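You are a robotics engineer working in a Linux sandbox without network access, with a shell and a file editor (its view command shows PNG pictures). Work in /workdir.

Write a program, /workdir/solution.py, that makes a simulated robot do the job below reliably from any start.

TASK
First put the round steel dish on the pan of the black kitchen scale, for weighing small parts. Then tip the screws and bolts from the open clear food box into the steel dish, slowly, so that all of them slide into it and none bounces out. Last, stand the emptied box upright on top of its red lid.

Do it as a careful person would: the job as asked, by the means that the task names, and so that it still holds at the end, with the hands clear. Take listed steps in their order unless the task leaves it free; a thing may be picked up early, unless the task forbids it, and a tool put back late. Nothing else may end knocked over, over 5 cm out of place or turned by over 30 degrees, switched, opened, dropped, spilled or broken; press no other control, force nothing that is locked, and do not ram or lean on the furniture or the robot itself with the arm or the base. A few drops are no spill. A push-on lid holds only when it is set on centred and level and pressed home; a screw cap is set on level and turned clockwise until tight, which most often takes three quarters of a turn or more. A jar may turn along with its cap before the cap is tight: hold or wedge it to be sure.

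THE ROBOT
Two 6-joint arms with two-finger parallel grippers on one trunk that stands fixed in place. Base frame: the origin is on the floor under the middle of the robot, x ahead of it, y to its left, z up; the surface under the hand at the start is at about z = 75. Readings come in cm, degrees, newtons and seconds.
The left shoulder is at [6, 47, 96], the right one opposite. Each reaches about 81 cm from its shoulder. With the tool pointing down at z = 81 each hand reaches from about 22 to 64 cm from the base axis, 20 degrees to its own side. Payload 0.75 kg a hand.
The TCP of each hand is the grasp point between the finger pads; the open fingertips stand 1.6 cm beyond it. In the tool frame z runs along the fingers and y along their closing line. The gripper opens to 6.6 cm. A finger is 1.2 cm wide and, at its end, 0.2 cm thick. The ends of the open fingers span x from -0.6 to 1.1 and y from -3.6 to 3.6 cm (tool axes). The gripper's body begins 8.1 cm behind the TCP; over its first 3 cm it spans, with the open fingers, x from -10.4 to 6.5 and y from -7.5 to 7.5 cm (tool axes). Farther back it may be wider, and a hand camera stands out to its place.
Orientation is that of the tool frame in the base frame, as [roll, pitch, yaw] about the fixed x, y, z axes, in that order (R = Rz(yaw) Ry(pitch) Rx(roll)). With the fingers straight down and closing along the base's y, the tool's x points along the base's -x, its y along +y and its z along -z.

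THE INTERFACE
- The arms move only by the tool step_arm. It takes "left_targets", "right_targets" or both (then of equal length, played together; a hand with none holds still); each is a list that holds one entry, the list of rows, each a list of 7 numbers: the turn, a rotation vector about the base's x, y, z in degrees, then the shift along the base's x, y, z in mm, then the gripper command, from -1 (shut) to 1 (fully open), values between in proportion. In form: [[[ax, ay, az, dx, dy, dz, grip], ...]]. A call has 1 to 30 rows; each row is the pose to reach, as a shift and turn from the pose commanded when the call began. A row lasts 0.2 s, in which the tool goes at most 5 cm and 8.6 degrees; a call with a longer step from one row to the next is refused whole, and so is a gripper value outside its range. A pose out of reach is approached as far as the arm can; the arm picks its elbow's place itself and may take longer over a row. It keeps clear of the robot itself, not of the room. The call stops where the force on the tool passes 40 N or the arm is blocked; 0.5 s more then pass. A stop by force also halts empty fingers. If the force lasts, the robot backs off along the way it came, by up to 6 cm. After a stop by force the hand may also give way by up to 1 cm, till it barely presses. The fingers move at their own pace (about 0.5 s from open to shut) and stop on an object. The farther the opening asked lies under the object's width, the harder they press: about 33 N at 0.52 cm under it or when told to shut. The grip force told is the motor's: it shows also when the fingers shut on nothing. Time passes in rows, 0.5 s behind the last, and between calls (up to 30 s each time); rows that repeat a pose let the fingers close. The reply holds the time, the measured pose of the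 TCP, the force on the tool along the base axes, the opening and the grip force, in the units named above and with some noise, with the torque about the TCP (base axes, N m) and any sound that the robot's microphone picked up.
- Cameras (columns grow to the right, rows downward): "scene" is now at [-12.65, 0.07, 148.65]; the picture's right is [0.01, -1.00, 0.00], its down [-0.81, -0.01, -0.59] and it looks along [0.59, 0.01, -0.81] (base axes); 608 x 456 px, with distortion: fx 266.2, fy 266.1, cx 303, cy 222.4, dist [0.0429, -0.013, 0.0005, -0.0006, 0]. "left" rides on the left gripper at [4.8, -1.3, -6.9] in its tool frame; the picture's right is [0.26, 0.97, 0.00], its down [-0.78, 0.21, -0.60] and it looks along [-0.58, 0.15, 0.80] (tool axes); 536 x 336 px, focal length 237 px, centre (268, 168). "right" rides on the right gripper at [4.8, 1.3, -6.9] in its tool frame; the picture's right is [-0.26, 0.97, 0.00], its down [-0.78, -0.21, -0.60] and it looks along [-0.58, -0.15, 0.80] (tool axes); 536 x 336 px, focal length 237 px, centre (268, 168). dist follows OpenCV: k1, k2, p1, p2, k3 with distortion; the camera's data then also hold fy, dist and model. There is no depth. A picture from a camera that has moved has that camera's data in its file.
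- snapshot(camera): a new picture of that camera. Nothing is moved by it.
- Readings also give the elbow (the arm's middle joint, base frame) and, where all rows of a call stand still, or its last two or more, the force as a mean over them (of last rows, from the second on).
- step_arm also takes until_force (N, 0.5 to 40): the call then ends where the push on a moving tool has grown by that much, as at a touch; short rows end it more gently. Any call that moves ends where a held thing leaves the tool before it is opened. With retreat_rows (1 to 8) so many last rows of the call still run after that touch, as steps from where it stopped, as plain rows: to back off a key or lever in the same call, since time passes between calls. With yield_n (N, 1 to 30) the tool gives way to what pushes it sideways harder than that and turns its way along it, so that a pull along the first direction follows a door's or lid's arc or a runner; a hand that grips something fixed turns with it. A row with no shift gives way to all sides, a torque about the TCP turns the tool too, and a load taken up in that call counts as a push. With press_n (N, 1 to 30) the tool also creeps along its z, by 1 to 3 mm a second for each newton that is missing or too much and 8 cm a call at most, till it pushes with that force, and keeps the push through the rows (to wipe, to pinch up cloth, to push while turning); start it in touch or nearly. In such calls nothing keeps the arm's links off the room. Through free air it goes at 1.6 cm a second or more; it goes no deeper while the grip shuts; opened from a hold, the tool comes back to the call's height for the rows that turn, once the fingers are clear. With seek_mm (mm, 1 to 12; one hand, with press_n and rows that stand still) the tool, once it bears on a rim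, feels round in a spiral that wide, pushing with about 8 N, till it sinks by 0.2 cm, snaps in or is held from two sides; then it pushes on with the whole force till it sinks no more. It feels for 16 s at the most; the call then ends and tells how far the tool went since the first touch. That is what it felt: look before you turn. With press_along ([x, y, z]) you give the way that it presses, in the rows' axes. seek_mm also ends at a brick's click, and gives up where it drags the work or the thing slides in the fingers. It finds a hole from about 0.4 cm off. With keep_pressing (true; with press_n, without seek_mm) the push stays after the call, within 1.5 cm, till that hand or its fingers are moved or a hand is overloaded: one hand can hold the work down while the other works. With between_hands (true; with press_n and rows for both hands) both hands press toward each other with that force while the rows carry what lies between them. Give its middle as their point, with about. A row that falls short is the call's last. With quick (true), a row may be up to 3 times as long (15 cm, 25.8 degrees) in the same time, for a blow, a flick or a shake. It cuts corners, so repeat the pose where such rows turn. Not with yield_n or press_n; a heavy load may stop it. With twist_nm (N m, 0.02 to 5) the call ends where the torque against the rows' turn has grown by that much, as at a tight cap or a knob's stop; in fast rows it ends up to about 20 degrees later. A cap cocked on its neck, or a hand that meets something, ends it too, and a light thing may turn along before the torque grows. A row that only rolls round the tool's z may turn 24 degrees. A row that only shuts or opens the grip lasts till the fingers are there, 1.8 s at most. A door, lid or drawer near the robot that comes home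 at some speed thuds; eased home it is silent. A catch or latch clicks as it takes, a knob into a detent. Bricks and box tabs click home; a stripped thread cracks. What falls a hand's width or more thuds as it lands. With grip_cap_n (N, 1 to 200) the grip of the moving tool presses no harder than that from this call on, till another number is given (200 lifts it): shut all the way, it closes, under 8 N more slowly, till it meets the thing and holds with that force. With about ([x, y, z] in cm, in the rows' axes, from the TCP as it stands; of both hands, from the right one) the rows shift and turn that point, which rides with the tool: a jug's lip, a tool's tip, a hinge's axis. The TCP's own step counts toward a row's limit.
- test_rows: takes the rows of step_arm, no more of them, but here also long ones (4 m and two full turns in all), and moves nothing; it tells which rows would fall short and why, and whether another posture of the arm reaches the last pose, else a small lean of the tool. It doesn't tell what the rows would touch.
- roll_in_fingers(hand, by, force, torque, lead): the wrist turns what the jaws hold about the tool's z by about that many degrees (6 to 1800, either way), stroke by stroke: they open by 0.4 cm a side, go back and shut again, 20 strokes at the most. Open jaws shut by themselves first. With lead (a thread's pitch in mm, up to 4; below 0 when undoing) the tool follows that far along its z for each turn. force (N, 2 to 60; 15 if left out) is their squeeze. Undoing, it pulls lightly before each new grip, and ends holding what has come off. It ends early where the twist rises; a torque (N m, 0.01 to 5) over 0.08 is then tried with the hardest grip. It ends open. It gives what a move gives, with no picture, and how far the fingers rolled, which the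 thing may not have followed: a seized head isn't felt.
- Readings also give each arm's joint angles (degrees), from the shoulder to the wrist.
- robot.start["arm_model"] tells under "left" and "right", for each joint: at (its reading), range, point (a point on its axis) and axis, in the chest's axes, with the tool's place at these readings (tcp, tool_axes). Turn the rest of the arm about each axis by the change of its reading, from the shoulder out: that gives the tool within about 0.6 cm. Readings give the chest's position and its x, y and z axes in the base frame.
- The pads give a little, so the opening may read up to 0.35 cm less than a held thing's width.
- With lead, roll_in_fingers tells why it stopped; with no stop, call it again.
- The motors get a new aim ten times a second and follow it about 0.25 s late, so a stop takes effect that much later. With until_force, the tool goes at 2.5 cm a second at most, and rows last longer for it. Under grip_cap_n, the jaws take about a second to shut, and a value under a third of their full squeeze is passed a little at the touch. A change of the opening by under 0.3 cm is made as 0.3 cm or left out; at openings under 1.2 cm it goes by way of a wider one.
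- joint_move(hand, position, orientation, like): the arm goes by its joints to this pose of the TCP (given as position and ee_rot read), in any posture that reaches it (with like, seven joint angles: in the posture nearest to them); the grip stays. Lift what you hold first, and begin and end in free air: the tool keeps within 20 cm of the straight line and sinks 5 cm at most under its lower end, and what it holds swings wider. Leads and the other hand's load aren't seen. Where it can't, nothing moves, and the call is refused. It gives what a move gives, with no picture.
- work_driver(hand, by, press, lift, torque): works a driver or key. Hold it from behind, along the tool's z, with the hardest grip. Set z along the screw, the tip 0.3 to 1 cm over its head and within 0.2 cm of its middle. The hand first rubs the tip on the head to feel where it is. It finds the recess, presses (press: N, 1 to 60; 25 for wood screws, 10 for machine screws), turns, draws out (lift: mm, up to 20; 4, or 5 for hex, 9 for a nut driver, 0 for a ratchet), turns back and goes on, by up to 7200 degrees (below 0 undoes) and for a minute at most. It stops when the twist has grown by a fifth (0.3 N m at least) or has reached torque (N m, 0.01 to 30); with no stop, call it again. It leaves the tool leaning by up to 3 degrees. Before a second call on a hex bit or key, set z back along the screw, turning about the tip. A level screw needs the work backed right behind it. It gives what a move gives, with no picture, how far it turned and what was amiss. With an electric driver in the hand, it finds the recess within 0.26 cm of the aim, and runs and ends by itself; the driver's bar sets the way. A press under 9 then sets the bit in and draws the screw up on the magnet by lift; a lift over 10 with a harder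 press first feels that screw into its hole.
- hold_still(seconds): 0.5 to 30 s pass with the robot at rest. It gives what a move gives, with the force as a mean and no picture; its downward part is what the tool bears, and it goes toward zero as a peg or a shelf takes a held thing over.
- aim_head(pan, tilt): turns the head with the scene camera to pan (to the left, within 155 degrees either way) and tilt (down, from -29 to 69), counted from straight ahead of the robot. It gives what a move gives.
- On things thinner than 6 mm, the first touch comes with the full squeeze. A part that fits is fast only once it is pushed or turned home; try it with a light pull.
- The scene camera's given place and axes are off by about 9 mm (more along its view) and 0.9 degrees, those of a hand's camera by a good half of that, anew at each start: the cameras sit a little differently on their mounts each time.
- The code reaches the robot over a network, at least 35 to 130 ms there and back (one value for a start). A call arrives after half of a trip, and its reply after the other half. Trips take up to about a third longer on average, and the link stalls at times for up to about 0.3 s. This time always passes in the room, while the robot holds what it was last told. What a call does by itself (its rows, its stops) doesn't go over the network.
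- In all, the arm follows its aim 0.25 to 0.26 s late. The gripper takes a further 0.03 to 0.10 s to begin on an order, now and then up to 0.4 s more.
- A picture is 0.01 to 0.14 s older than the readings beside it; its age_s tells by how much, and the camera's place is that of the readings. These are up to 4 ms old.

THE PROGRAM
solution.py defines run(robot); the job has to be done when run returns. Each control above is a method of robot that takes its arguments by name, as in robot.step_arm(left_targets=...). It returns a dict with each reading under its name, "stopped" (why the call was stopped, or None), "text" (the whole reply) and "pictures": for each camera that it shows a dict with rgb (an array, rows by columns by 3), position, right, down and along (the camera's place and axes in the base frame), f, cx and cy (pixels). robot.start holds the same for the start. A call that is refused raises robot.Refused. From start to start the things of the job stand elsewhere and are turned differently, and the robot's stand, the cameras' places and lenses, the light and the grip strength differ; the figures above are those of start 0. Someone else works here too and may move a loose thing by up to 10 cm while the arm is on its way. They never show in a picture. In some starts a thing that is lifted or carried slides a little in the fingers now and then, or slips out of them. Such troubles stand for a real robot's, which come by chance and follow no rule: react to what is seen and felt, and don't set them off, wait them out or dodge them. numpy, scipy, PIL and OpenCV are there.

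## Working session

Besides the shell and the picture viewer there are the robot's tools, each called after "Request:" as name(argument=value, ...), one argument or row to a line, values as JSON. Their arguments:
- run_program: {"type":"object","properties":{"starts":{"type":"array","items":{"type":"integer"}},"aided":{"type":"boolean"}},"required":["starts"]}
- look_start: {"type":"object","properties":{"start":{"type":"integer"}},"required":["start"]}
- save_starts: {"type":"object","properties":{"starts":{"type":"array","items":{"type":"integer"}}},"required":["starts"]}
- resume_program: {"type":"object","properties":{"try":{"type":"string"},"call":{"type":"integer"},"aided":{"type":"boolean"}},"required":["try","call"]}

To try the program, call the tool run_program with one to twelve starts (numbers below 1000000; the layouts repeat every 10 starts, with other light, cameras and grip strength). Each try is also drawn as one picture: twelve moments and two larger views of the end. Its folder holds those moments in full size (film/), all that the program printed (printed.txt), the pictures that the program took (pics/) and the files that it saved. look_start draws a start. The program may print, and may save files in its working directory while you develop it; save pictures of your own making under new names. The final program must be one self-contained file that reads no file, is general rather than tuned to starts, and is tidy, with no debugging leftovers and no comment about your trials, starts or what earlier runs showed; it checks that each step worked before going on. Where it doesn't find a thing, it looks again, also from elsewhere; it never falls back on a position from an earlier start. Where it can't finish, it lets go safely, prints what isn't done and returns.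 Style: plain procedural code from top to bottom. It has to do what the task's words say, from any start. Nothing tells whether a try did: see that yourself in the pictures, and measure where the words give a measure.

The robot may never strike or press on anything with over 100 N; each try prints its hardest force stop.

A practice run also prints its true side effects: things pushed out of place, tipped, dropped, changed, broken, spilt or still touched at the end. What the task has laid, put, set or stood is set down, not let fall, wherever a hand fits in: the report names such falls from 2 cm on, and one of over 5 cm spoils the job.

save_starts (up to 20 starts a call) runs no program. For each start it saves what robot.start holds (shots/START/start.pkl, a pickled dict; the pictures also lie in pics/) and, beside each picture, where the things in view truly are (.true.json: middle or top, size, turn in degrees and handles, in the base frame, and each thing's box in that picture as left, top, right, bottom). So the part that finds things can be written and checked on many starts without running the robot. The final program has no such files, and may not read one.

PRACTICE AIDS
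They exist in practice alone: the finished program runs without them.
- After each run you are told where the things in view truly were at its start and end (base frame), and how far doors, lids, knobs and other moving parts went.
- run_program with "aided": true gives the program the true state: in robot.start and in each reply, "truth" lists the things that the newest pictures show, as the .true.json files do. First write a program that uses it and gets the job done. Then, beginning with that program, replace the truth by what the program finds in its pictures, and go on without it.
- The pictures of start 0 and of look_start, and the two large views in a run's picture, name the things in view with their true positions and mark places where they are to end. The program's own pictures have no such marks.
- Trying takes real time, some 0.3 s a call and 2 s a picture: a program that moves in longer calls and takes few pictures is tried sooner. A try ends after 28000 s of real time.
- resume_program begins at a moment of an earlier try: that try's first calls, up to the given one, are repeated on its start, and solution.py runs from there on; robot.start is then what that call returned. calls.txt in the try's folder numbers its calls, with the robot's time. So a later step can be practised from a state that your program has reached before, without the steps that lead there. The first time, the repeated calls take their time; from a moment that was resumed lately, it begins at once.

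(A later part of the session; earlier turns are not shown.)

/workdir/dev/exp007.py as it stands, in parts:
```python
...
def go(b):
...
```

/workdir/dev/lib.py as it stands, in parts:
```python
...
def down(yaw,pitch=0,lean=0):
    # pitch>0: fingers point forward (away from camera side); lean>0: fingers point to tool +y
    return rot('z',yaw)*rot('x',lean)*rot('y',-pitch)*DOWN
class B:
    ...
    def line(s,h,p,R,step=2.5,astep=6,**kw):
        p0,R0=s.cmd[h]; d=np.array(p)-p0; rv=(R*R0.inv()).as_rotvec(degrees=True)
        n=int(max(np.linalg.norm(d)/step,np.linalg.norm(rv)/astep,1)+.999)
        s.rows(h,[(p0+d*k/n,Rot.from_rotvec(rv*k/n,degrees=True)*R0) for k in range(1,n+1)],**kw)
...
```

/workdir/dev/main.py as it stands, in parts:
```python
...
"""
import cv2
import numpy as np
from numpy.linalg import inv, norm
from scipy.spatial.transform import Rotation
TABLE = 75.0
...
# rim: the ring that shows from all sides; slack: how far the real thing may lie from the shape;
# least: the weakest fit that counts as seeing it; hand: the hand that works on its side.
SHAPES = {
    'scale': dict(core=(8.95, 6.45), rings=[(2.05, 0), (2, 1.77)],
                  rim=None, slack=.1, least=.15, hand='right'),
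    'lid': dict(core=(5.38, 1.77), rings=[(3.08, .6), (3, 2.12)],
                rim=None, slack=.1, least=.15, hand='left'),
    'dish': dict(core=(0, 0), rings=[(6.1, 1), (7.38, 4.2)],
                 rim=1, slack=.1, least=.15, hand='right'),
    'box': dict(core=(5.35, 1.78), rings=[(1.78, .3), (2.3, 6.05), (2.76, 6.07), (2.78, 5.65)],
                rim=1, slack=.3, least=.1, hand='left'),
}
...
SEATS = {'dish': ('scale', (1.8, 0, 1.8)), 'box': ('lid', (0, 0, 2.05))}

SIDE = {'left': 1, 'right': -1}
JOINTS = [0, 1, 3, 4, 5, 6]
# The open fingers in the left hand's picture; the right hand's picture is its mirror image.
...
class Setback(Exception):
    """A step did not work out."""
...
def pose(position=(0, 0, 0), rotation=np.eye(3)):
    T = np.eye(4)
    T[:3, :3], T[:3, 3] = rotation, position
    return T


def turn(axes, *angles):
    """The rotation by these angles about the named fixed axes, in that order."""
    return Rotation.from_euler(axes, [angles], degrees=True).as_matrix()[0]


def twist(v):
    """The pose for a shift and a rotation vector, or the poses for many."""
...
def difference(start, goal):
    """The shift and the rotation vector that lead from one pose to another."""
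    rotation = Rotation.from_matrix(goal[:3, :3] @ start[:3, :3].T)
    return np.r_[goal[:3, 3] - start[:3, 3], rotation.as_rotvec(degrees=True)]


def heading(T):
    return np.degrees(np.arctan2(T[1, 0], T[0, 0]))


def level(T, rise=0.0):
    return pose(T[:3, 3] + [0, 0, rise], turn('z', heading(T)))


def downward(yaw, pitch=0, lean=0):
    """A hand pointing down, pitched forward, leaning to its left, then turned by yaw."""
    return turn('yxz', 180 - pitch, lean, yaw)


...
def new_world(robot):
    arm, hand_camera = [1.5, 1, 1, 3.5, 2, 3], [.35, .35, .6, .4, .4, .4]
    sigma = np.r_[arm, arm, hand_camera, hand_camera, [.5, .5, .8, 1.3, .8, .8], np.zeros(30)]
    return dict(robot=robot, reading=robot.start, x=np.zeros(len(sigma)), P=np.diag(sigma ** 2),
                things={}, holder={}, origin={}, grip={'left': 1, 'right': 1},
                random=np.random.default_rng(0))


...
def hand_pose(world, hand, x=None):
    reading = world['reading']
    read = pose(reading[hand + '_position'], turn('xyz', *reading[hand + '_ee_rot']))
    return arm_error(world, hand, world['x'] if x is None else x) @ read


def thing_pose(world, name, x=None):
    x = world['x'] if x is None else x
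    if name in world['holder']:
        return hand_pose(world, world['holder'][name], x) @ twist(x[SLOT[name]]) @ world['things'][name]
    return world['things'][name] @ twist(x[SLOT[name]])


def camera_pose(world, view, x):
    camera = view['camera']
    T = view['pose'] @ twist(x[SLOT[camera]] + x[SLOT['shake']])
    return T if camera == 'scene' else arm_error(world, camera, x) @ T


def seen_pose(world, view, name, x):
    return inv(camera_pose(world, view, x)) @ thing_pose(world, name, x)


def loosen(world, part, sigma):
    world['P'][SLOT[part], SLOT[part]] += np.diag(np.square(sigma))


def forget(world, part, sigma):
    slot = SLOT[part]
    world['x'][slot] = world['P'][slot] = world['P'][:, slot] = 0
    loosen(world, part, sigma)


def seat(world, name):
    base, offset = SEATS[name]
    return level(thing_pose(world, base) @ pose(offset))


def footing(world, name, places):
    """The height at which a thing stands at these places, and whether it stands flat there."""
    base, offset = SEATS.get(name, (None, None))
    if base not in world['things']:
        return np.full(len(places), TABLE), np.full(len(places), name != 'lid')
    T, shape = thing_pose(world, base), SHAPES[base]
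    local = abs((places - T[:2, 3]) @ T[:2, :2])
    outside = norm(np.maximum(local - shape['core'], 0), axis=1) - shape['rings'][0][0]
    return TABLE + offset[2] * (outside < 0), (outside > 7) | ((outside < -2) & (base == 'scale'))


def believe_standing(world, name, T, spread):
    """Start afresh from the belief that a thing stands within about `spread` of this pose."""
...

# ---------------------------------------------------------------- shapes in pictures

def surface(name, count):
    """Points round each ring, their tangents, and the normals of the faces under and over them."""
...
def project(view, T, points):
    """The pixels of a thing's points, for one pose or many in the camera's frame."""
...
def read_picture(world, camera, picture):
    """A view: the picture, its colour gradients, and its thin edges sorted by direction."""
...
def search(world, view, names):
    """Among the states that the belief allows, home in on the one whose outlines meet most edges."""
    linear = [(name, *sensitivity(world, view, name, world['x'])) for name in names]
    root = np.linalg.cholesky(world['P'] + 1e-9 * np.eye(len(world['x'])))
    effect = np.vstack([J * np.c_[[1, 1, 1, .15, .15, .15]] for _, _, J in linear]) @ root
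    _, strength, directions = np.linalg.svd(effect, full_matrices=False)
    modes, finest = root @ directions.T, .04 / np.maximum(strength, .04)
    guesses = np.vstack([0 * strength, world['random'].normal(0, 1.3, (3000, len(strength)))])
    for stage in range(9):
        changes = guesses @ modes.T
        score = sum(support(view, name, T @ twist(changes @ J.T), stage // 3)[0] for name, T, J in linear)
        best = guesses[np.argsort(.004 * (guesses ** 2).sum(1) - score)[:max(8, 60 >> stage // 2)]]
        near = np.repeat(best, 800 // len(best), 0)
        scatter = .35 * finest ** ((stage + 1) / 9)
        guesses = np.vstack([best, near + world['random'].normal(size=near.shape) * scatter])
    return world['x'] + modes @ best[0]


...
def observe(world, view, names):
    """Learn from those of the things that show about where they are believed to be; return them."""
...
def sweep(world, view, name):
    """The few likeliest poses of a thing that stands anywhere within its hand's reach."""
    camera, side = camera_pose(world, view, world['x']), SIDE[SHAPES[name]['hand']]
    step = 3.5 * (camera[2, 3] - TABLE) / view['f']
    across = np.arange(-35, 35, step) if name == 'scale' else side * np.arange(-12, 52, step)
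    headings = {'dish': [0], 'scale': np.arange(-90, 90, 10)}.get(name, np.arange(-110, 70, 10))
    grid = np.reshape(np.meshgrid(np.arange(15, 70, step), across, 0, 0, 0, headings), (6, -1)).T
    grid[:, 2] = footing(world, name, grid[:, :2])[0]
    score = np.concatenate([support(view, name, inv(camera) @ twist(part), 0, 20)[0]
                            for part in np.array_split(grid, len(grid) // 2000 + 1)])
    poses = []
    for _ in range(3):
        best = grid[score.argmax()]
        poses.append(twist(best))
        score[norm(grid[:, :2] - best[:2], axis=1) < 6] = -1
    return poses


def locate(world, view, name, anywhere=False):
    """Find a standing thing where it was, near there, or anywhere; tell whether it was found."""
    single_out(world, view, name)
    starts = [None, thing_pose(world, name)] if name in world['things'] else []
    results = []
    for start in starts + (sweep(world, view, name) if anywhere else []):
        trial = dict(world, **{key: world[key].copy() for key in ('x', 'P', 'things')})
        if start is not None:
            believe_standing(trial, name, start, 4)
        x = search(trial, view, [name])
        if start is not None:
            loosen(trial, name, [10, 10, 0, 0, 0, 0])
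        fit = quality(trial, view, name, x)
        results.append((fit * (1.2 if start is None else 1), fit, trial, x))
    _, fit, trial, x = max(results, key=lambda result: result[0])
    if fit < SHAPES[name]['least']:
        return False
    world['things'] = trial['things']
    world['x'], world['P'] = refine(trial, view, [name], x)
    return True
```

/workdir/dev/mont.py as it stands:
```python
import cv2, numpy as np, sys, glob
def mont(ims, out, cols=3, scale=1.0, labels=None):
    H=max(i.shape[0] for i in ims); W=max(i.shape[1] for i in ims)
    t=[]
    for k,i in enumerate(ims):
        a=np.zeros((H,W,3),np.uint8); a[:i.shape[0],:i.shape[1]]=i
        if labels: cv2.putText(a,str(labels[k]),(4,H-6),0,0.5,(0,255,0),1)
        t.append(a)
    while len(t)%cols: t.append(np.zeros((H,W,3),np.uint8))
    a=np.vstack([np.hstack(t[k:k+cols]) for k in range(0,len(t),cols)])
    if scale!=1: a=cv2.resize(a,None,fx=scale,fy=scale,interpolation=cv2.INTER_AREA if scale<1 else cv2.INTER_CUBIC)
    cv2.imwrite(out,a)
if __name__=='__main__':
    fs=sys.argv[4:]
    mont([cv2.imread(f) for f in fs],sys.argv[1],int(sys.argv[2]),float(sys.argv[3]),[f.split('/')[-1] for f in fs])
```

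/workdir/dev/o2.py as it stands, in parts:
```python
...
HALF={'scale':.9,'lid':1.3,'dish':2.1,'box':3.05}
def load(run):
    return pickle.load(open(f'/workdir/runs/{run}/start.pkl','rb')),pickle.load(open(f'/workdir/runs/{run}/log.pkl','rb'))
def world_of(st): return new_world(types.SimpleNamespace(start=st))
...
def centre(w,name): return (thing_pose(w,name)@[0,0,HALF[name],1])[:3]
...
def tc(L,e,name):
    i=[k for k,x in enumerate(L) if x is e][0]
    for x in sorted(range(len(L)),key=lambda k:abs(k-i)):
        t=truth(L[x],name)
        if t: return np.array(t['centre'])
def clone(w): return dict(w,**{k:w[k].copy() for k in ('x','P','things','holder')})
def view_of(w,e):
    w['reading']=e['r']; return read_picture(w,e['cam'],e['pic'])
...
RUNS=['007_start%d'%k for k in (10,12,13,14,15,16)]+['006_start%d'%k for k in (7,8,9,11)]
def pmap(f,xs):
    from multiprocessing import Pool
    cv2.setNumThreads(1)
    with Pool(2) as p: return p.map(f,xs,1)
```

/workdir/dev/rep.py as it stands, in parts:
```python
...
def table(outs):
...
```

View /workdir/m.png

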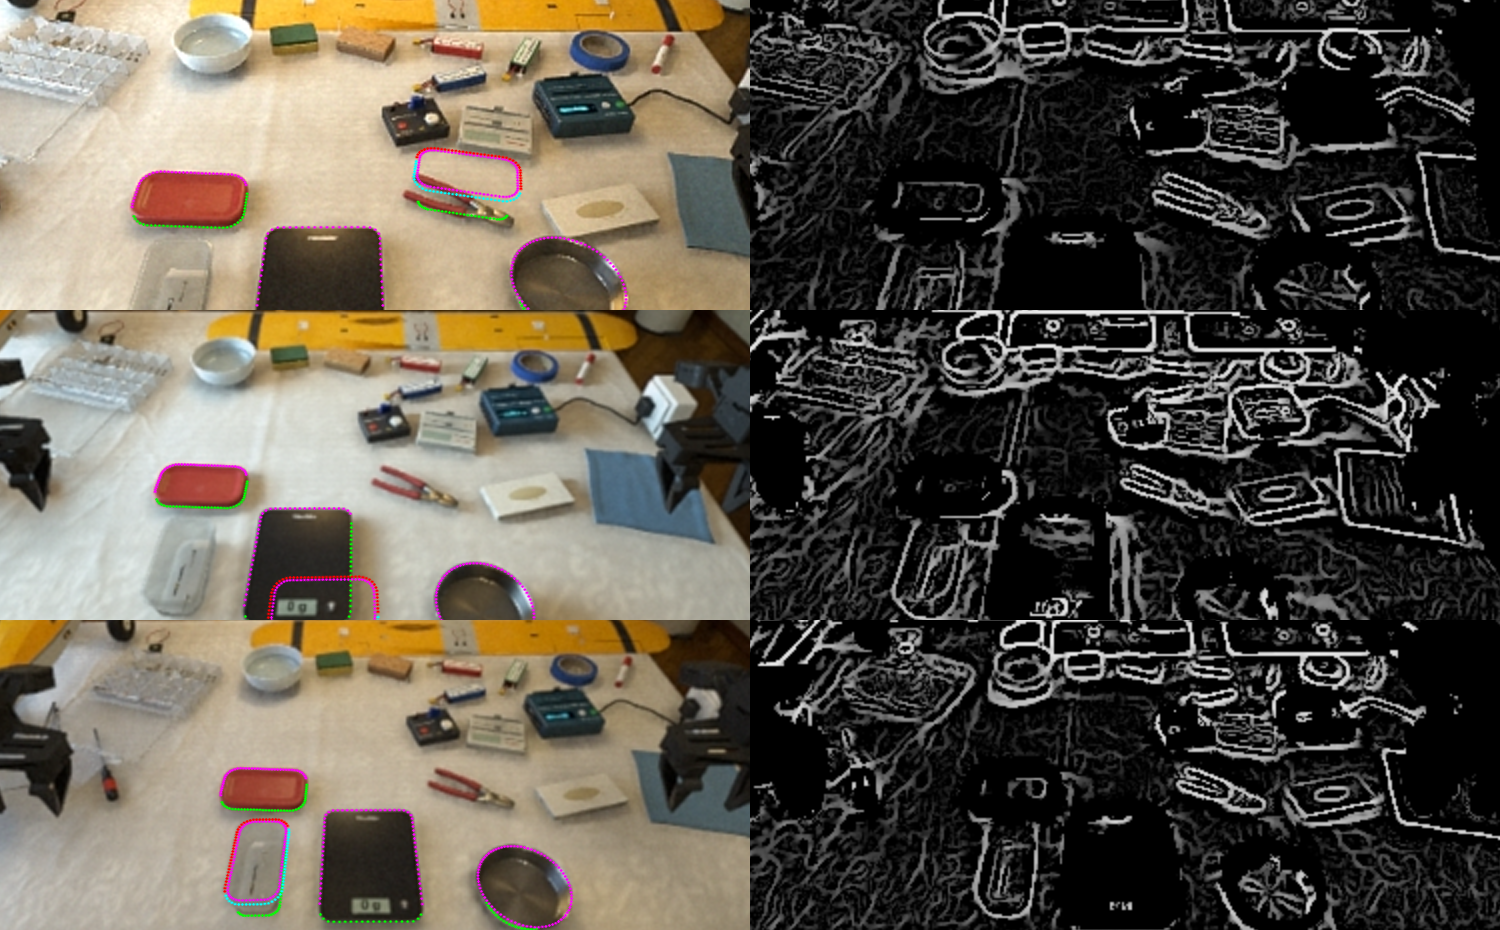

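```bash
cd /workdir; python3 - <<'EOF'
s=open('dev/main.py').read()
s=s.replace("""# least: the weakest fit that counts as seeing it; hand: the hand that works on its side.""","""# least: the weakest fit that counts as seeing it; span: the range of y in which it is looked for.""")
s=s.replace("""rim=None, slack=.1, least=.15, hand='right'""","""rim=None, slack=.1, least=.15, span=(-35, 35)""")
s=s.replace("""rim=None, slack=.1, least=.15, hand='left'""","""rim=None, slack=.1, least=.15, span=(-10, 55)""")
s=s.replace("""rim=1, slack=.1, least=.15, hand='right'""","""rim=1, slack=.1, least=.15, span=(-52, 20)""")
s=s.replace("""rim=1, slack=.3, least=.1, hand='left'""","""rim=1, slack=.3, least=.1, span=(0, 52)""")
s=s.replace('''def footing(world, name, places):''','''def outside(world, name, places):
    """How far these places on the table lie outside a standing thing; below 0 within it."""
    if name not in world['things']:
        return np.full(len(places), np.inf)
    T, shape = thing_pose(world, name), SHAPES[name]
    local = abs((places - T[:2, 3]) @ T[:2, :2])
    return norm(np.maximum(local - shape['core'], 0), axis=1) - shape['rings'][0][0]


def footing(world, name, places):''')
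s=s.replace('''    base, offset = SEATS.get(name, (None, None))
    if base not in world['things']:
        return np.full(len(places), TABLE), np.full(len(places), name != 'lid')
    T, shape = thing_pose(world, base), SHAPES[base]
    local = abs((places - T[:2, 3]) @ T[:2, :2])
    outside = norm(np.maximum(local - shape['core'], 0), axis=1) - shape['rings'][0][0]
    return TABLE + offset[2] * (outside < 0), (outside > 7) | ((outside < -2) & (base == 'scale'))
''','''    if name not in SEATS:
        return np.full(len(places), TABLE), np.full(len(places), name == 'scale')
    base, offset = SEATS[name]
    gap = outside(world, base, places)
    return TABLE + offset[2] * (gap < 0), (gap > 7) | ((gap < -2) & (base == 'scale'))
''')
s=s.replace('''    camera, side = camera_pose(world, view, world['x']), SIDE[SHAPES[name]['hand']]
''','''    camera = camera_pose(world, view, world['x'])
''')
s=s.replace('''    across = np.arange(-35, 35, step) if name == 'scale' else side * np.arange(-12, 52, step)
''','''    ahead, across = np.arange(18, 68, step), np.arange(*SHAPES[name]['span'], step)
''')
s=s.replace('''np.meshgrid(np.arange(15, 70, step), across, 0, 0, 0, headings), (6, -1)).T
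''','''np.meshgrid(ahead, across, 0, 0, 0, headings), (6, -1)).T
    if name == 'box':
        grid = grid[outside(world, 'scale', grid[:, :2]) > 3]
''')
s+='''

# ---------------------------------------------------------------- holding

# The hand's pose in the frame of the thing that it holds: the wall lies between the fingers.
GRIPS = {'dish': pose((0, -6.8, 3.7), downward(0, 0, 23)),
         'box': pose((-2.5, -4, 4.8), downward(0, 25, 10))}
HANDS = {'dish': 'right', 'box': 'left'}


def believe_held(world, name):
    """The fingers have shut on a thing. They swing the dish about, and square the box's flat wall."""
    held = inv(hand_pose(world, HANDS[name])) @ thing_pose(world, name)
    if name == 'box':
        held = twist(difference(np.eye(4), held @ GRIPS[name]) * [1, 0, 1, 0, 1, 0]) @ inv(GRIPS[name])
    world['things'][name], world['holder'][name] = held, HANDS[name]
    forget(world, name, {'dish': [1, .6, .4, 5, 5, 12], 'box': [.6, .1, .6, 1, 3, 1]}[name])


def follow(world, view, name):
    """See how a held thing lies in the fingers now; it may have slid."""
    loosen(world, name, {'dish': [.4, .1, .5, 3, 3, 3], 'box': [.5, .03, .5, .5, 2, .5]}[name])
    return bool(observe(world, view, [name]))
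'''
open('dev/main.py','w').write(s)
EOF
cat > dev/u3.py <<'EOF'
from o2 import *
Q=[]
oq=main.quality
def q2(world,view,name,x):
    v=oq(world,view,name,x); Q.append((name,v,(thing_pose(world,name,x)@[0,0,HALF[name],1])[:3])); return v
main.quality=q2
def job(run):
    st,L=load(run); w=world_of(st); out=[]; W={}
    for i,e in enumerate(L):
        tag,cam=e['tag'],e['cam']; new=tag!=L[i-1]['tag']; w['reading']=e['r']; Q.clear(); names=None
        V=lambda: view_of(w,e)
        if tag=='survey' or (tag,cam) in(('cal','scene'),('watch','scene')):
            v=V(); names=list(SHAPES)
            for n in names: locate(w,v,n,True)
        elif tag.startswith('cal'): names=list(SHAPES); observe(w,V(),names)
        elif tag in('dishlook','dishnear') and cam=='right':
            if 'dish' in w['holder']:
                believe_standing(w,'dish',thing_pose(w,'dish'),3); w['reading']=L[i+1]['r']; locate(w,view_of(w,L[i+1]),'dish',True); Q.clear()
            names=['dish']; locate(w,V(),'dish')
        elif tag=='dishshut' and new: believe_held(w,'dish')
        elif tag in('dishup','dishover') and cam=='scene':
            v=V(); names=['dish']; follow(w,v,'dish')
            if tag=='dishover': names.append('scale'); locate(w,v,'scale')
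        elif tag=='dishdown' and new: believe_standing(w,'dish',thing_pose(w,'dish'),1)
        elif tag in('watch','watch2') and cam=='right':
            v=V(); names=['scale','dish']
            for n in names: locate(w,v,n)
        elif tag in('boxlook','boxnear') and cam=='left': names=['box']; locate(w,V(),'box')
        elif tag=='boxshut' and new: believe_held(w,'box')
        elif cam=='right' and (tag in('boxup','full','empty','lidover') or tag.startswith('pour')):
            v=V(); names=['box']; follow(w,v,'box')
            if tag=='pour61high': names.append('dish'); locate(w,v,'dish')
            if tag in('empty','lidover'): names.append('lid'); locate(w,v,'lid')
        elif tag=='liddown' and new: believe_standing(w,'box',thing_pose(w,'box'),1)
        elif tag=='end':
            v=V(); names=list(SHAPES) if cam=='scene' else ['lid','box']
            w2=w; w=clone(w)
            for n in names: locate(w,v,n,cam=='scene')
        W[i]=clone(w)
        if names:
            for n in names:
                t=tc(L,e,n); qs=[(q,np.linalg.norm(p-t)) for m,q,p in Q if m==n]
                lim=6 if tag=='survey' else 2.5
                out.append((tag,cam,n,np.linalg.norm(centre(w,n)-t),max([q for q,d in qs if d<lim],default=0),max([q for q,d in qs if d>=lim],default=0)))
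            if tag=='end': w=w2
    for x in W.values(): x.pop('robot')
    pickle.dump(W,open(f'/tmp/W_{run}.pkl','wb'))
    return out
if __name__=='__main__':
    outs=sum(pmap(job,RUNS[:6]),[]); keys=[]
    for o in outs:
        if o[:3] not in keys: keys.append(o[:3])
    for k in keys:
        r=[o for o in outs if o[:3]==k]
        print(f"{k[0]:10s} {k[1]:5s} {k[2]:5s} err",' '.join(f"{o[3]:.1f}" for o in r),' q',' '.join(f"{o[4]*100:.0f}" for o in r),' false',' '.join(f"{o[5]*100:.0f}" for o in r) if any(o[5] for o in r) else '')
EOF
export OMP_NUM_THREADS=1; time python3 dev/u3.py
```

```text
survey     scene scale err 3.9 2.7 4.7 1.7 3.7 3.2  q 46 60 55 57 61 57  false 0 32 0 0 36 39
survey     scene lid   err 4.3 2.3 4.9 1.5 3.4 3.1  q 69 64 68 68 66 65  false 
survey     scene dish  err 2.9 2.4 4.0 1.5 3.3 2.5  q 45 42 40 48 48 47  false 21 16 26 19 22 25
survey     scene box   err 3.3 2.0 4.2 1.0 3.0 2.5  q 33 27 34 34 33 35  false 24 17 20 18 0 0
cal0       left  scale err 3.0 2.0 3.4 1.4 2.9 2.8  q 0 43 0 25 0 0  false 32 0 31 0 37 42
cal0       left  lid   err 3.0 1.7 3.6 1.2 2.5 2.6  q 0 54 0 46 0 57  false 44 0 43 0 57 0
cal0       left  dish  err 2.2 1.8 2.9 1.3 2.4 2.2  q 0 0 0 14 0 0  false 
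cal0       left  box   err 2.4 1.3 2.9 0.7 2.3 2.0  q 0 27 0 25 0 28  false 27 0 27 0 26 0
cal1       left  scale err 1.7 1.4 1.8 1.1 1.9 2.1  q 38 48 0 43 59 56  false 0 0 38 0 0 0
cal1       left  lid   err 1.4 1.1 1.5 0.6 1.3 1.5  q 52 59 54 55 58 52  false 
cal1       left  dish  err 1.4 1.7 1.9 1.3 2.0 2.0  q 48 44 0 44 40 39  false 0 0 20 0 0 0
cal1       left  box   err 1.1 0.7 1.3 0.4 1.3 1.3  q 33 29 27 31 22 24  false 
cal2       left  scale err 0.8 0.8 1.1 0.5 1.1 1.4  q 38 52 40 45 50 35  false 
cal2       left  lid   err 0.7 0.8 0.9 0.1 0.7 1.0  q 50 61 57 60 60 59  false 
cal2       left  dish  err 0.9 1.3 1.5 0.9 1.3 1.4  q 50 52 0 51 42 23  false 
cal2       left  box   err 0.5 0.3 0.6 0.2 0.6 0.8  q 30 37 38 35 35 36  false 
cal3       left  scale err 0.7 0.6 1.1 0.4 1.0 1.1  q 61 57 59 58 57 54  false 
cal3       left  lid   err 0.7 0.6 0.9 0.0 0.6 0.8  q 65 66 66 65 66 67  false 
cal3       left  dish  err 0.7 1.2 1.4 0.8 1.2 1.1  q 0 0 0 0 0 0  false 
cal3       left  box   err 0.5 0.2 0.6 0.2 0.6 0.7  q 35 37 35 38 35 35  false 
cal0       right scale err 0.4 0.1 0.6 0.5 0.5 0.7  q 48 53 44 46 55 50  false 
cal0       right lid   err 0.4 0.3 0.5 0.3 0.3 0.6  q 56 61 54 55 62 60  false 
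cal0       right dish  err 0.4 0.5 0.8 0.8 0.5 0.7  q 0 0 0 46 34 0  false 
cal0       right box   err 0.3 0.3 0.3 0.1 0.4 0.6  q 38 40 43 33 35 32  false 
cal1       right scale err 0.2 0.1 0.4 0.4 0.4 0.7  q 40 42 45 38 60 54  false 
cal1       right lid   err 0.2 0.3 0.4 0.2 0.2 0.7  q 0 29 33 34 39 35  false 
cal1       right dish  err 0.1 0.3 0.5 0.6 0.4 0.6  q 45 44 48 52 44 47  false 
cal1       right box   err 0.2 0.4 0.2 0.1 0.3 0.6  q 30 37 33 26 33 29  false 
cal2       right scale err 0.2 0.2 0.3 0.3 0.4 0.7  q 38 39 37 41 42 33  false 
cal2       right lid   err 0.2 0.4 0.4 0.2 0.2 0.7  q 0 0 0 0 17 0  false 
cal2       right dish  err 0.1 0.4 0.4 0.5 0.3 0.8  q 47 43 51 47 39 30  false 
cal2       right box   err 0.3 0.4 0.2 0.1 0.2 0.6  q 23 27 29 24 24 22  false 
cal        scene scale err 0.2 0.2 0.5 0.4 0.5 0.8  q 46 59 53 56 59 55  false 42 28 33 26 40 29
cal        scene lid   err 0.2 0.3 0.4 0.3 0.3 0.7  q 69 64 68 68 67 66  false 
cal        scene dish  err 0.1 0.4 0.5 0.6 0.4 0.9  q 43 36 40 41 38 44  false 28 25 30 25 23 26
cal        scene box   err 0.3 0.4 0.2 0.1 0.3 0.7  q 32 27 34 35 32 35  false 24 22 29 18 0 0
dishlook   right dish  err 0.2 0.4 0.3 0.2 0.3 0.5 0.3 0.3 0.6  q 44 44 47 45 56 46 47 47 42  false 
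dishnear   right dish  err 0.3 0.4 0.3 0.1 0.4 0.4 0.3 0.5 0.6  q 41 45 42 47 52 46 49 44 43  false 0 3 0 0 0 12 0 0 0
dishup     scene dish  err 0.4 0.5 0.3 0.5 0.4 0.3 0.5  q 49 44 42 52 40 44 41  false 
dishover   scene dish  err 0.5 0.5 0.5 0.3 0.3 0.7  q 55 54 55 53 60 52  false 
dishover   scene scale err 0.1 0.2 0.3 0.4 0.6 0.8  q 49 49 52 48 50 48  false 
watch      right scale err 0.0 0.2 0.2 0.4 0.5 0.8  q 36 38 40 37 44 39  false 
watch      right dish  err 0.2 0.4 0.4 0.4 0.4 0.9  q 45 47 45 39 44 36  false 
watch      scene scale err 0.1 0.2 0.3 0.4 0.6 0.9  q 56 58 58 57 61 60  false 32 30 29 25 30 31
watch      scene lid   err 0.1 0.3 0.3 0.3 0.3 0.7  q 69 64 68 68 66 66  false 
watch      scene dish  err 0.2 0.4 0.3 0.3 0.3 0.8  q 54 57 59 56 62 57  false 27 25 26 25 26 23
watch      scene box   err 0.3 0.4 0.2 0.1 0.3 0.6  q 33 28 33 35 33 34  false 24 0 0 19 0 0
boxlook    left  box   err 0.2 0.3 0.2 0.1 0.5 0.7  q 32 32 28 33 27 30  false 
boxnear    left  box   err 0.2 0.3 0.2 0.1 0.4 0.7  q 32 34 33 35 29 36  false 
boxup      right box   err 0.4 0.5 0.3 0.2 0.3 0.6  q 39 38 39 38 39 28  false 
full       right box   err 0.2 0.3 0.5 0.4 0.3 0.9  q 33 37 38 25 33 26  false 
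watch2     right scale err 0.1 0.3 0.3 0.4 0.6 0.8  q 38 39 42 38 41 39  false 
watch2     right dish  err 0.2 0.4 0.3 0.3 0.4 0.7  q 40 37 29 34 40 36  false 
pour61high right box   err 0.4 0.5 0.1 0.6 0.8 0.5  q 23 19 23 22 20 20  false 
pour61high right dish  err 0.2 0.4 0.3 0.2 0.4 0.7  q 41 39 30 36 46 36  false 
pour61     right box   err 0.4 0.2 0.3 0.6 0.5 0.9  q 27 32 26 24 24 20  false 
pour81     right box   err 0.5 0.5 0.3 0.7 0.7 0.8  q 25 26 28 18 25 13  false 
pour101    right box   err 0.4 0.2 0.2 0.4 0.7 0.8  q 27 20 27 20 20 14  false 
pour121    right box   err 0.2 0.3 0.3 0.4 0.7 0.5  q 24 16 25 22 21 17  false 
poured     right box   err 0.4 0.9 0.5 0.2 0.3 0.8  q 32 22 24 28 19 22  false 
empty      right box   err 0.2 0.2 0.3 0.4 0.7 0.6  q 33 39 37 25 39 26  false 
empty      right lid   err 0.1 0.2 0.4 0.4 0.4 0.7  q 58 59 43 55 63 54  false 
lidover    right box   err 0.2 0.4 0.6 0.3 0.5 0.6  q 35 25 16 26 19 23  false 
lidover    right lid   err 0.1 0.2 0.4 0.4 0.4 0.7  q 51 57 43 48 63 49  false 
end        left  lid   err 0.1 0.2 0.3 0.4 0.3 0.6  q 39 39 37 41 37 38  false 
end        left  box   err 1.0 0.9 1.3 0.5 1.2 0.6  q 36 42 37 38 37 37  false 
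end        scene scale err 0.1 0.2 0.3 0.5 0.5 0.7  q 54 53 56 53 56 55  false 33 29 30 31 30 28
end        scene lid   err 0.1 0.2 0.4 0.4 0.4 0.7  q 36 40 36 37 37 36  false 0 19 15 18 18 20
end        scene dish  err 0.1 0.3 0.2 0.2 0.3 0.6  q 52 49 59 52 58 52  false 30 25 27 26 27 24
end        scene box   err 0.3 0.2 0.4 0.6 0.5 0.6  q 42 36 45 48 41 44  false 20 32 43 18 39 44
end        right lid   err 0.1 0.2 0.4 0.5 0.4 0.7  q 46 50 37 46 51 45  false 
end        right box   err 0.3 0.2 1.1 0.1 0.4 0.6  q 36 38 37 27 42 33  false 
real	2m6.630s
user	3m55.840s
sys	0m4.122s
```

```bash
cd /workdir; cat > dev/u4.py <<'EOF'
from o2 import *
Q=[]
oq=main.quality
def q2(world,view,name,x):
    v=oq(world,view,name,x); Q.append(v); return v
main.quality=q2
CASES=[('dishlook','right','dish'),('dishnear','right','dish'),('boxlook','left','box'),('boxnear','left','box'),('dishover','scene','scale'),('pour61high','right','dish'),('empty','right','lid'),('lidover','right','lid')]
def job(run):
    st,L=load(run); W=pickle.load(open(f'/tmp/W_{run}.pkl','rb')); out=[]; rng=np.random.default_rng(1)
    for tag,cam,n in CASES:
        i=[k for k,e in enumerate(L) if (e['tag'],e['cam'])==(tag,cam)][-1]; e=L[i]
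        w0=dict(W[i],robot=types.SimpleNamespace(start=st)); v=view_of(w0,e); c0=centre(w0,n)
        for d in (3,6,10,10,22):
            w=clone(w0); a=rng.uniform(0,6.3)
            w['things'][n]=pose([d*np.cos(a),d*np.sin(a),0])@w['things'][n]@twist([0,0,0,0,0,rng.uniform(-15,15)*(n!='dish')])
            Q.clear(); ok=locate(w,v,n); out.append((tag,n,d,np.linalg.norm(centre(w,n)-c0),max(Q)))
    return out
if __name__=='__main__':
    outs=sum(pmap(job,RUNS[:6]),[])
    for tag,cam,n in CASES:
        print(tag,n)
        for d in (3,6,10,22):
            r=[o for o in outs if o[:3]==(tag,n,d)]
            print('   ',d,'true',' '.join(f"{o[4]*100:.0f}" for o in r if o[3]<1),' false',' '.join(f"{o[4]*100:.0f}({o[3]:.0f})" for o in r if o[3]>=1))
EOF
export OMP_NUM_THREADS=1; time python3 dev/u4.py
```

```text
dishlook dish
    3 true 45 43 57 45 46 42  false 
    6 true 44 43 56 46 45 42  false 
    10 true 42 43 47 42 56 56 42 44 49 45 41 40  false 
    22 true 39  false 12(22) 9(22) 8(22) 6(22) 6(22)
dishnear dish
    3 true 45 46 52 49 44 42  false 
    6 true 43 44 50 48 43 42  false 
    10 true 36 39 45 44 51 52 45 48 43 43 43 42  false 
    22 true   false 19(16) 26(19) 25(18) 18(16) 20(16) 22(22)
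boxlook box
    3 true 26 32 27 34 27 30  false 
    6 true 32 31 30 33 27 28  false 
    10 true 30 28 34 31 30 27 33 32 27 26 34 28  false 
    22 true   false 18(32) 24(34) 17(32) 23(31) 20(33) 16(26)
boxnear box
    3 true 31 33 32 33 30 36  false 
    6 true 31 34 32 34 30 35  false 
    10 true 30 33 33 31 32 32 33 29 33 35  false 37(23) 30(22)
    22 true   false 20(6) 30(5) 20(6) 30(5) 22(6) 33(5)
dishover scale
    3 true 49 49 52 48 50 48  false 
    6 true 50 48 52 48 49 48  false 
    10 true 50 49 48 48 52 52 48 48 50 50 48 48  false 
    22 true 40  false 26(17) 25(11) 16(17) 27(17) 19(17)
pour61high dish
    3 true 41 37 30 36 45 36  false 
    6 true 39 35 30 37 45 36  false 
    10 true 41 40 36 46 37  false 32(6) 42(8) 33(5) 25(4) 29(5) 36(3) 30(3)
    22 true   false 7(22) 30(4) 19(14) 10(22) 22(4) 14(22)
empty lid
    3 true 56 59 43 55 63 53  false 
    6 true 56 59 42 56 63 54  false 
    10 true 58 56 59 59 43 43 56 54 62 62 54 53  false 
    22 true   false 14(23) 9(22) 9(24) 8(22) 10(23) 9(23)
lidover lid
    3 true 50 59 43 46 63 48  false 
    6 true 51 59 43 48 63 48  false 
    10 true 51 50 59 59 42 42 48 48 62 63 48 48  false 
    22 true   false 8(22) 14(22) 9(23) 8(22) 10(23) 9(23)
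real	0m41.252s
user	1m20.172s
sys	0m1.022s
```

```bash
cd /workdir; python3 - <<'EOF'
s=open('dev/main.py').read()
s=s[:s.index("# ---------------------------------------------------------------- holding")]
s=s.replace("least=.15, span=(-35","least=.25, span=(-35").replace("least=.15, span=(-10","least=.22, span=(-10").replace("least=.15, span=(-52","least=.22, span=(-52").replace("least=.1, span","least=.17, span")
s=s.replace("fit * (1.2 if start is None else 1)","fit * (1.5 if start is None else 1)")
s=s.replace("""        changes = guesses @ modes.T
""","""        guesses = np.clip(guesses, -3.5, 3.5)
        changes = guesses @ modes.T
""")
s=s.replace('''import cv2
import numpy as np
''','''from contextlib import suppress

import cv2
import numpy as np
''')
s=s.replace('''
SIDE = {'left': 1''','''# Which hand takes them, and its place and (yaw, pitch, lean) in their frame, astride the wall.
HANDS = {'dish': 'right', 'box': 'left'}
GRIPS = {'dish': ((0, -6.8, 3.7), (0, 0, 23)), 'box': ((-2.5, -4, 4.8), (0, 25, 10))}

SIDE = {'left': 1''')
s=s.replace('''                things={}, holder={}, origin={}, grip={'left': 1, 'right': 1},
                random=np.random.default_rng(0))''','''                things={}, holder={}, taken_from={}, grip={'left': 1, 'right': 1},
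                calibrated=False, emptied=False, random=np.random.default_rng(0))''')
s=s.replace('''def outside(world, name, places):''','''def is_seated(world, name):
    """Whether the dish stands well on the pan, or the box square and upright on the lid."""
    if name in world['holder'] or not {name, SEATS[name][0]} <= set(world['things']):
        return False
    T = inv(seat(world, name)) @ thing_pose(world, name)
    square = name == 'dish' or abs(T[0, 0]) > np.cos(np.radians(15))
    return norm(T[:3, 3]) < 1.8 and T[2, 2] > np.cos(np.radians(12)) and square


def outside(world, name, places):''')
s=s.replace('''# ---------------------------------------------------------------- shapes in pictures''','''def grip_in(name):
    place, angles = GRIPS[name]
    return pose(place, downward(*angles))


def believe_held(world, name):
    """The fingers have shut on a thing: they may swing the dish, but lie flat on the box's wall."""
    held = inv(hand_pose(world, HANDS[name])) @ thing_pose(world, name)
    if name == 'box':
        held = twist(difference(np.eye(4), held @ grip_in(name)) * [1, 0, 1, 0, 1, 0]) @ inv(grip_in(name))
    world['things'][name], world['holder'][name] = held, HANDS[name]
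    forget(world, name, {'dish': [1, .6, .4, 5, 5, 12], 'box': [.6, .1, .6, 1, 3, 1]}[name])


# ---------------------------------------------------------------- shapes in pictures''')
s+='''def follow(world, view, name):
    """See how a held thing lies in the fingers now, since it may have slid."""
    loosen(world, name, {'dish': [.4, .1, .5, 3, 3, 3], 'box': [.5, .03, .5, .5, 2, .5]}[name])
    observe(world, view, [name])


def shows_screws(world, view):
    """Whether dark specks lie on the floor of the held box, seen from above against the bare table."""
    T = seen_pose(world, view, 'box', world['x'])
    ring = surface('box', 40)[0][:40] * [.97, .94, 1]
    floor = np.zeros(view['clear'].shape, np.uint8)
    cv2.fillConvexPoly(floor, cv2.convexHull(np.int32(project(view, T, np.r_[ring, ring + [0, 0, .5]]))), 1)
    hand = T @ inv(thing_pose(world, 'box')) @ hand_pose(world, 'left')
    tip, root = project(view, hand, np.array([[0, 0, 1.6], [0, 0, -8]])).astype(int).tolist()
    cv2.line(floor, tip, root, 0, int(3 * view['f'] / norm(T[:3, 3])))
    blue = cv2.GaussianBlur(np.ascontiguousarray(view['rgb'][..., 2]), (0, 0), 1)
    around = np.minimum(cv2.morphologyEx(blue, cv2.MORPH_CLOSE, np.ones((9, 9))), cv2.medianBlur(blue, 15))
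    return np.sum((blue < .77 * around) & (floor > 0) & view['clear']) > 8


# ---------------------------------------------------------------- moving

def holds(world, hand):
    return .1 < world['reading'][hand + '_opening'] < 1.5


def nudge(world, hand, way, count, **options):
    """Shift and turn a hand by `way` in so many rows; return why it was stopped, if it was."""
    rows = [[*map(float, np.r_[way[3:], 10 * way[:3]] * (i + 1) / count), world['grip'][hand]]
            for i in range(count)]
    world['reading'] = world['robot'].step_arm(**{hand + '_targets': [rows]}, **options)
    return world['reading']['stopped']


def set_grip(world, hand, command):
    world['grip'][hand] = command
    nudge(world, hand, np.zeros(6), 4)


def move(world, hand, goal, load=None, fixes=0, speed=2.5, spin=5):
    """Bring a hand, or its load, to a pose. Each leg and fix starts from where it has really got to."""
    def here():
        return thing_pose(world, load) if load else hand_pose(world, hand)

    def parts(way, shift, angle):
        return int(max(norm(way[:3]) / shift, norm(way[3:]) / angle)) + 1

    for legs in [*range(parts(difference(here(), goal), 12, 30), 0, -1), *[1] * fixes]:
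        way = difference(here(), goal) / legs
        if parts(way, .3, 1.5) == 1:
            break
        about = (here() - hand_pose(world, hand))[:3, 3].tolist()
        stopped = nudge(world, hand, way, min(30, parts(way, speed, spin)), about=about)
        if stopped or (load and not holds(world, hand)):
            raise Setback(stopped or f'the {load} has left the hand')


def carry(world, name, goal, **pace):
    move(world, HANDS[name], goal, name, **pace)


def park(world, hand):
    """Take a hand straight up, then out to its side, clear of the scene camera's view."""
    here = hand_pose(world, hand)
    move(world, hand, pose((0, 0, max(0, TABLE + 19 - here[2, 3]))) @ here)
    move(world, hand, pose((25, 40 * SIDE[hand], TABLE + 30), downward(0)))


def look(world, camera):
    world['reading'] = world['robot'].hold_still(seconds=.5)
    return read_picture(world, camera, world['robot'].snapshot(camera=camera)['pictures'][camera])


def look_at(world, hand, target, angles, distance):
    """Look at a point with a hand's camera, from as near to this stance as the arm reaches."""
    side, rotation = SIDE[hand], downward(*angles)
    in_sight = np.array([4.8, -1.3 * side, -6.9]) + distance * np.array([-.35, .09 * side, .93])
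    position = target - rotation @ in_sight
    shoulder_to_wrist = position - 20 * rotation[:, 2] - (6, 47 * side, 96)
    position -= shoulder_to_wrist * max(0, 1 - 57 / norm(shoulder_to_wrist))
    move(world, hand, pose(position, rotation))
    return look(world, hand)


def look_at_held_box(world):
    """The right hand's camera looks across into the box that the left hand holds."""
    target = thing_pose(world, 'box')[:3, 3] + (1, 0, 2)
    reach = target[:2] - (6, -47)
    bearing = np.degrees(np.arctan2(reach[1], reach[0]))
    pitch = np.interp(norm(reach), (70, 90), (15, 40))
    return look_at(world, 'right', target, (bearing + 10, pitch, 0), 28)


# ---------------------------------------------------------------- finding the things

def seek(world, name):
    """Look for a thing from above, with the camera of the hand on its side."""
    hand = 'left' if name in ('lid', 'box') else 'right'
    side = SIDE[hand]
    for x, y in ((36, 22), (52, 22), (40, 0), (42, 40)):
        park(world, hand)
        view = look_at(world, hand, np.array([x, y * side, TABLE]), (-25 * side, 15, 0), 38)
        if locate(world, view, name, anywhere=True):
            park(world, hand)
            return
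    raise Setback(f'the {name} is not to be seen')


def survey(world):
    """With both hands out of the way, see where each thing stands."""
    for hand in SIDE:
        park(world, hand)
    world['robot'].aim_head(pan=0, tilt=42)
    view = look(world, 'scene')
    for name in SHAPES:
        if not locate(world, view, name, anywhere=True):
            seek(world, name)


def calibrate(world):
    """Each hand looks at the things from very different stances, which shows up its joints' errors."""
    stances = {'left': [(0, 25, 10), (-80, 15, 10), (10, -20, -45), (60, -10, -10)],
               'right': [(70, 10, 0), (0, -15, 45), (0, 10, 15)]}
    for hand, neighbour in (('left', 'lid'), ('right', 'dish')):
        target = .73 * seat(world, 'dish')[:3, 3] + .27 * thing_pose(world, neighbour)[:3, 3]
        good = [len(observe(world, look_at(world, hand, target, angles, 31), list(SHAPES))) > 1
                for angles in stances[hand]]
        park(world, hand)
        if sum(good) < 2:
            raise Setback(f'the {hand} camera does not show the things where they should be')
    world['calibrated'] = True


# ---------------------------------------------------------------- taking and setting down

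def grip_pose(world, name):
    T = thing_pose(world, name)
    return (pose(T[:3, 3]) if name == 'dish' else level(T)) @ grip_in(name)


def close_in(world, name):
    """Bring the open hand over a thing in two stages; tell whether it stayed where it was expected."""
    hand = HANDS[name]
    for standoff in ((4.5, 3.3, -12), (0, 0, -6)):
        expected = grip_pose(world, name)
        move(world, hand, expected @ pose(standoff), fixes=1)
        if not locate(world, look(world, hand), name):
            seek(world, name)
            return False
        if norm(difference(expected, grip_pose(world, name))[:3]) > 1.5:
            return False
    return True


def pick_up(world, name):
    hand = HANDS[name]
    if not any(close_in(world, name) for _ in range(4)):
        raise Setback(f'the {name} does not stay in one place')
    move(world, hand, grip_pose(world, name), fixes=3, speed=1)
    world['taken_from'][name] = level(thing_pose(world, name))
    set_grip(world, hand, -1)
    believe_held(world, name)
    if not holds(world, hand):
        raise Setback(f'the fingers missed the wall of the {name}')
    carry(world, name, level(thing_pose(world, name), 4.3), fixes=2, speed=1)


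def let_go(world, name):
    hand = HANDS[name]
    believe_standing(world, name, thing_pose(world, name), 1)
    set_grip(world, hand, -.3)
    move(world, hand, hand_pose(world, hand) @ pose((0, 0, -8)))
    set_grip(world, hand, 1)


def set_down(world, name, goal):
    """Lower a thing from above its place till it touches, then let go."""
    for _ in range(3):
        if thing_pose(world, name)[2, 3] > goal[2, 3] + 1.5:
            carry(world, name, level(goal, 1.1), speed=.7)
    touched = nudge(world, HANDS[name], np.array([0, 0, -4, 0, 0, 0]), 20, until_force=5)
    if not touched:
        raise Setback(f'the {name} met nothing under it')
    let_go(world, name)


def set_on_seat(world, name, watch):
    """Carry a thing over its seat, line it up by the views that `watch` gives, and set it down."""
    def goal():
        T = seat(world, name)
        return pose(T[:3, 3], level(thing_pose(world, name))[:3, :3]) if name == 'dish' else T

    base = SEATS[name][0]
    for _ in range(4):
        carry(world, name, level(goal(), 3), fixes=3, speed=2)
        view = watch(world)
        follow(world, view, name)
        if not locate(world, view, base):
            raise Setback(f'the {base} is not where it was')
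        if norm(difference(thing_pose(world, name), goal())[:2]) < .6:
            break
    set_down(world, name, goal())


def make_safe(world):
    """Put back what is held, or else lower it where it is, and take the hands away."""
    failures = (Setback, world['robot'].Refused)
    for name, hand in list(world['holder'].items()):
        with suppress(*failures):
            if holds(world, hand):
                here, place = pose((0, 0, 3)) @ thing_pose(world, name), world['taken_from'][name]
                carry(world, name, here, fixes=1, speed=1)
                carry(world, name, level(place, np.clip(here[2, 3] - place[2, 3], 4, 9)), fixes=2, speed=1.5)
                set_down(world, name, place)
        with suppress(*failures):
            if name in world['holder']:
                if holds(world, hand):
                    nudge(world, hand, np.array([0, 0, -15, 0, 0, 0]), 30, until_force=15)
                let_go(world, name)
    for hand in SIDE:
        with suppress(*failures):
            set_grip(world, hand, 1)
            park(world, hand)


# ---------------------------------------------------------------- pouring

def pouring_pose(world, tilt, height):
    """The box tilted over a corner, its lowest point so high over the dish's foot.

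    While it is not yet steep it keeps off to its own side; from then on the corner's edge, down
    which the screws slide, is centred over the dish.
    """
    rotation = turn('zyz', -45, tilt, 60)
    corner = np.array([(7.37, 3.77, 6.1), (6.2, 2.8, 0)]) @ rotation.T
    aim = thing_pose(world, 'dish')[:3, 3] + (-.5, -.8, height) + max(0, 1 - tilt / 55) * np.array([-2, 22, 0])
    return pose(aim - np.r_[corner[:, :2].mean(0), corner[:, 2].min()], rotation)


def pour(world):
    """Dip a corner of the box into the dish and tilt it on slowly, while the right hand's camera watches."""
    high, low = 7, 3.4
    watching = pose(thing_pose(world, 'dish')[:3, 3] + (4, -16, 14), downward(112, 18))
    move(world, 'right', watching, fixes=1)
    follow(world, look(world, 'right'), 'box')
    carry(world, 'box', level(thing_pose(world, 'box'), 3), speed=1)
    for tilt in (5, 15, 30, 45, 60):
        carry(world, 'box', pouring_pose(world, tilt, high), speed=1, spin=2)
    view = look(world, 'right')
    if not observe(world, view, ['dish']):
        raise Setback('the dish is not where it was')
    follow(world, view, 'box')
    carry(world, 'box', pouring_pose(world, 60, low), fixes=3, speed=.5)
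    for tilt in range(65, 125, 5):
        if tilt % 10:
            follow(world, look(world, 'right'), 'box')
        carry(world, 'box', pouring_pose(world, tilt, low), speed=.4, spin=1)
    look(world, 'right')
    carry(world, 'box', pouring_pose(world, 120, high + 1), fixes=2, speed=1)
    for tilt in (100, 80, 60, 35, 10):
        carry(world, 'box', pouring_pose(world, tilt, high + 1), spin=4)


def is_empty(world):
    """Hold the box level over the bare table where it stood, and look into it."""
    x, y = world['taken_from']['box'][:2, 3]
    place = pose((x, max(y + 2, thing_pose(world, 'dish')[1, 3] + 21), TABLE), turn('z', -90))
    carry(world, 'box', level(place, 8))
    carry(world, 'box', level(place, 5), fixes=1)
    view = look_at_held_box(world)
    follow(world, view, 'box')
    return not shows_screws(world, view)


# ---------------------------------------------------------------- the job

def do_job(world):
    """Do those steps that are still open, checking each."""
    survey(world)
    if not world['calibrated']:
        calibrate(world)

    if not is_seated(world, 'dish'):
        pick_up(world, 'dish')
        follow(world, look(world, 'scene'), 'dish')
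        set_on_seat(world, 'dish', lambda world: look(world, 'scene'))
        survey(world)
        if not is_seated(world, 'dish'):
            raise Setback('the dish does not stand well on the pan')

    if not (world['emptied'] and is_seated(world, 'box')):
        pick_up(world, 'box')
        for _ in range(3):
            if not world['emptied']:
                pour(world)
                world['emptied'] = is_empty(world)
        set_on_seat(world, 'box', look_at_held_box)
        survey(world)
        if not (is_seated(world, 'dish') and is_seated(world, 'box')):
            raise Setback('the dish or the box does not stand well')


def run(robot):
    world = new_world(robot)
    for _ in range(6):
        try:
            do_job(world)
            break
        except (Setback, robot.Refused) as problem:
            print('Setback:', problem)
            make_safe(world)
    steps = {'the dish is not on the pan': is_seated(world, 'dish'),
             'the box was not seen empty': world['emptied'],
             'the box is not on its lid': is_seated(world, 'box')}
    missing = [complaint for complaint, done in steps.items() if not done]
    print('Not done: ' + '; '.join(missing) if missing else 'Done.')
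'''
open('dev/main.py','w').write(s)
EOF
cat > dev/wrap.py <<'EOF'
import sys,os,pickle,time,importlib,traceback
sys.path.insert(0,'/workdir/dev')
import numpy as np
np.set_printoptions(precision=1,suppress=True,linewidth=200)
import main
NAME={'scale':'kitchen scale','lid':'lid','dish':'steel parts dish','box':'food box'}
HALF={'scale':.9,'lid':1.3,'dish':2.1,'box':3.05}
def run(robot,tweak=None):
    importlib.reload(main); M=main
    F=open('log.txt','w'); L=[]; S={'truth':None,'q':[],'calls':0}
    pickle.dump({k:v for k,v in robot.start.items() if k!='pictures'},open('start.pkl','wb'))
    def P(*a): print(*a,file=F,flush=True)
    def things():
        t=S['truth']; return (t['things'] if isinstance(t,dict) else t) or []
    def tr(n):
        t=[x for x in things() if x['name']==NAME[n]]
        return t[0] if t else None
    def state(w,n):
        if n not in w['things']: return n+' ?'
        T=M.thing_pose(w,n); c=(T@[0,0,HALF[n],1])[:3]; t=tr(n); tilt=np.degrees(np.arccos(min(1,T[2,2])))
        return f"{n} {c} h{M.heading(T):.0f} t{tilt:.0f}"+(f" ERR {c-t['centre']} true t{t['tilt']} low {t['foot_top_z'][0]}" if t else '')
    def stack(): return [f.name for f in traceback.extract_stack() if f.filename.endswith('main.py') and f.name not in('run','do_job','<listcomp>','<genexpr>','<lambda>')]
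    def look(w,cam):
        w['reading']=robot.hold_still(seconds=.5); r=robot.snapshot(camera=cam); S['truth']=r.get('truth'); S['calls']+=2
        tag='/'.join(stack())
        L.append(dict(tag=tag,cam=cam,pic=dict(r['pictures'][cam]),r={k:v for k,v in w['reading'].items() if k!='pictures'},truth=S['truth'],
            w={k:w[k].copy() for k in('x','P','things','holder')}))
        P(f"#{len(L)-1} call {S['calls']} t{w['reading']['time_s']} LOOK {cam} {tag}")
        return M.read_picture(w,cam,r['pictures'][cam])
    M.look=look
    oq=M.quality
    def quality(w,v,n,x):
        q=oq(w,v,n,x); S['q'].append(f'{n[0]}{q*100:.0f}'); return q
    M.quality=quality
    def wrapv(fn):
        o=getattr(M,fn)
        def f(w,v,names,*a,**k):
            S['q']=[]; r=o(w,v,names,*a,**k)
            P('    ',fn,r,' '.join(S['q']),'|',' | '.join(state(w,n) for n in([names] if isinstance(names,str) else names)))
            L[-1]['after']={k:w[k].copy() for k in('x','P','things','holder')}
            return r
        setattr(M,fn,f)
    wrapv('observe'); wrapv('locate')
    on=M.nudge
    def nudge(w,h,way,count,**o):
        r=on(w,h,way,count,**o); R=w['reading']; S['truth']=R.get('truth'); S['calls']+=1
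        x=[l[:150] for l in R['text'].split('\n') if not l.startswith(('left_','right_','left j','right j','chest','head','time_s'))]
        held=[n for n,hh in w['holder'].items() if hh==h]
        P(f"  c{S['calls']} {h[0]} {(stack()or[''])[0]} {way} n{count} -> {M.hand_pose(w,h)[:3,3]} F{np.array(R[h+'_wrist_force']).round().astype(int)} o{R[h+'_opening']}",*(state(w,n) for n in held),*x)
        if 'pour' in stack() and S['truth']: P('        screws',[x['centre'] for x in things() if x['name'].endswith(('bolt','screw'))])
        return r
    M.nudge=nudge
    osc=M.shows_screws
    def shows(w,v):
        r=osc(w,v); P('     screws seen',r); return r
    M.shows_screws=shows
    if tweak: tweak(M)
    t0=time.time()
    try: M.run(robot)
    finally:
        pickle.dump(L,open('log.pkl','wb')); P('real',time.time()-t0); F.close()
EOF
cat > solution.py <<'EOF'
import sys; sys.path.insert(0,'/workdir/dev')
import wrap
def run(robot): wrap.run(robot)
EOF
python3 - <<'EOF'
import sys; sys.path.insert(0,'/workdir/dev')
import main,lib,numpy as np
from scipy.spatial.transform import Rotation as Rot
u=np.array([1,1,0])/2**.5
print(abs((lib.rot('z',15)*Rot.from_rotvec(np.cross([0,0,1],u)*70,degrees=True)).as_matrix()-main.turn('zyz',-45,70,60)).max())
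print(abs((lib.rot('x',10)*lib.down(0,25)).as_matrix()-main.downward(0,25,10)).max())
EOF
```

```text
1.6653345369377348e-16
1.1102230246251565e-16
```

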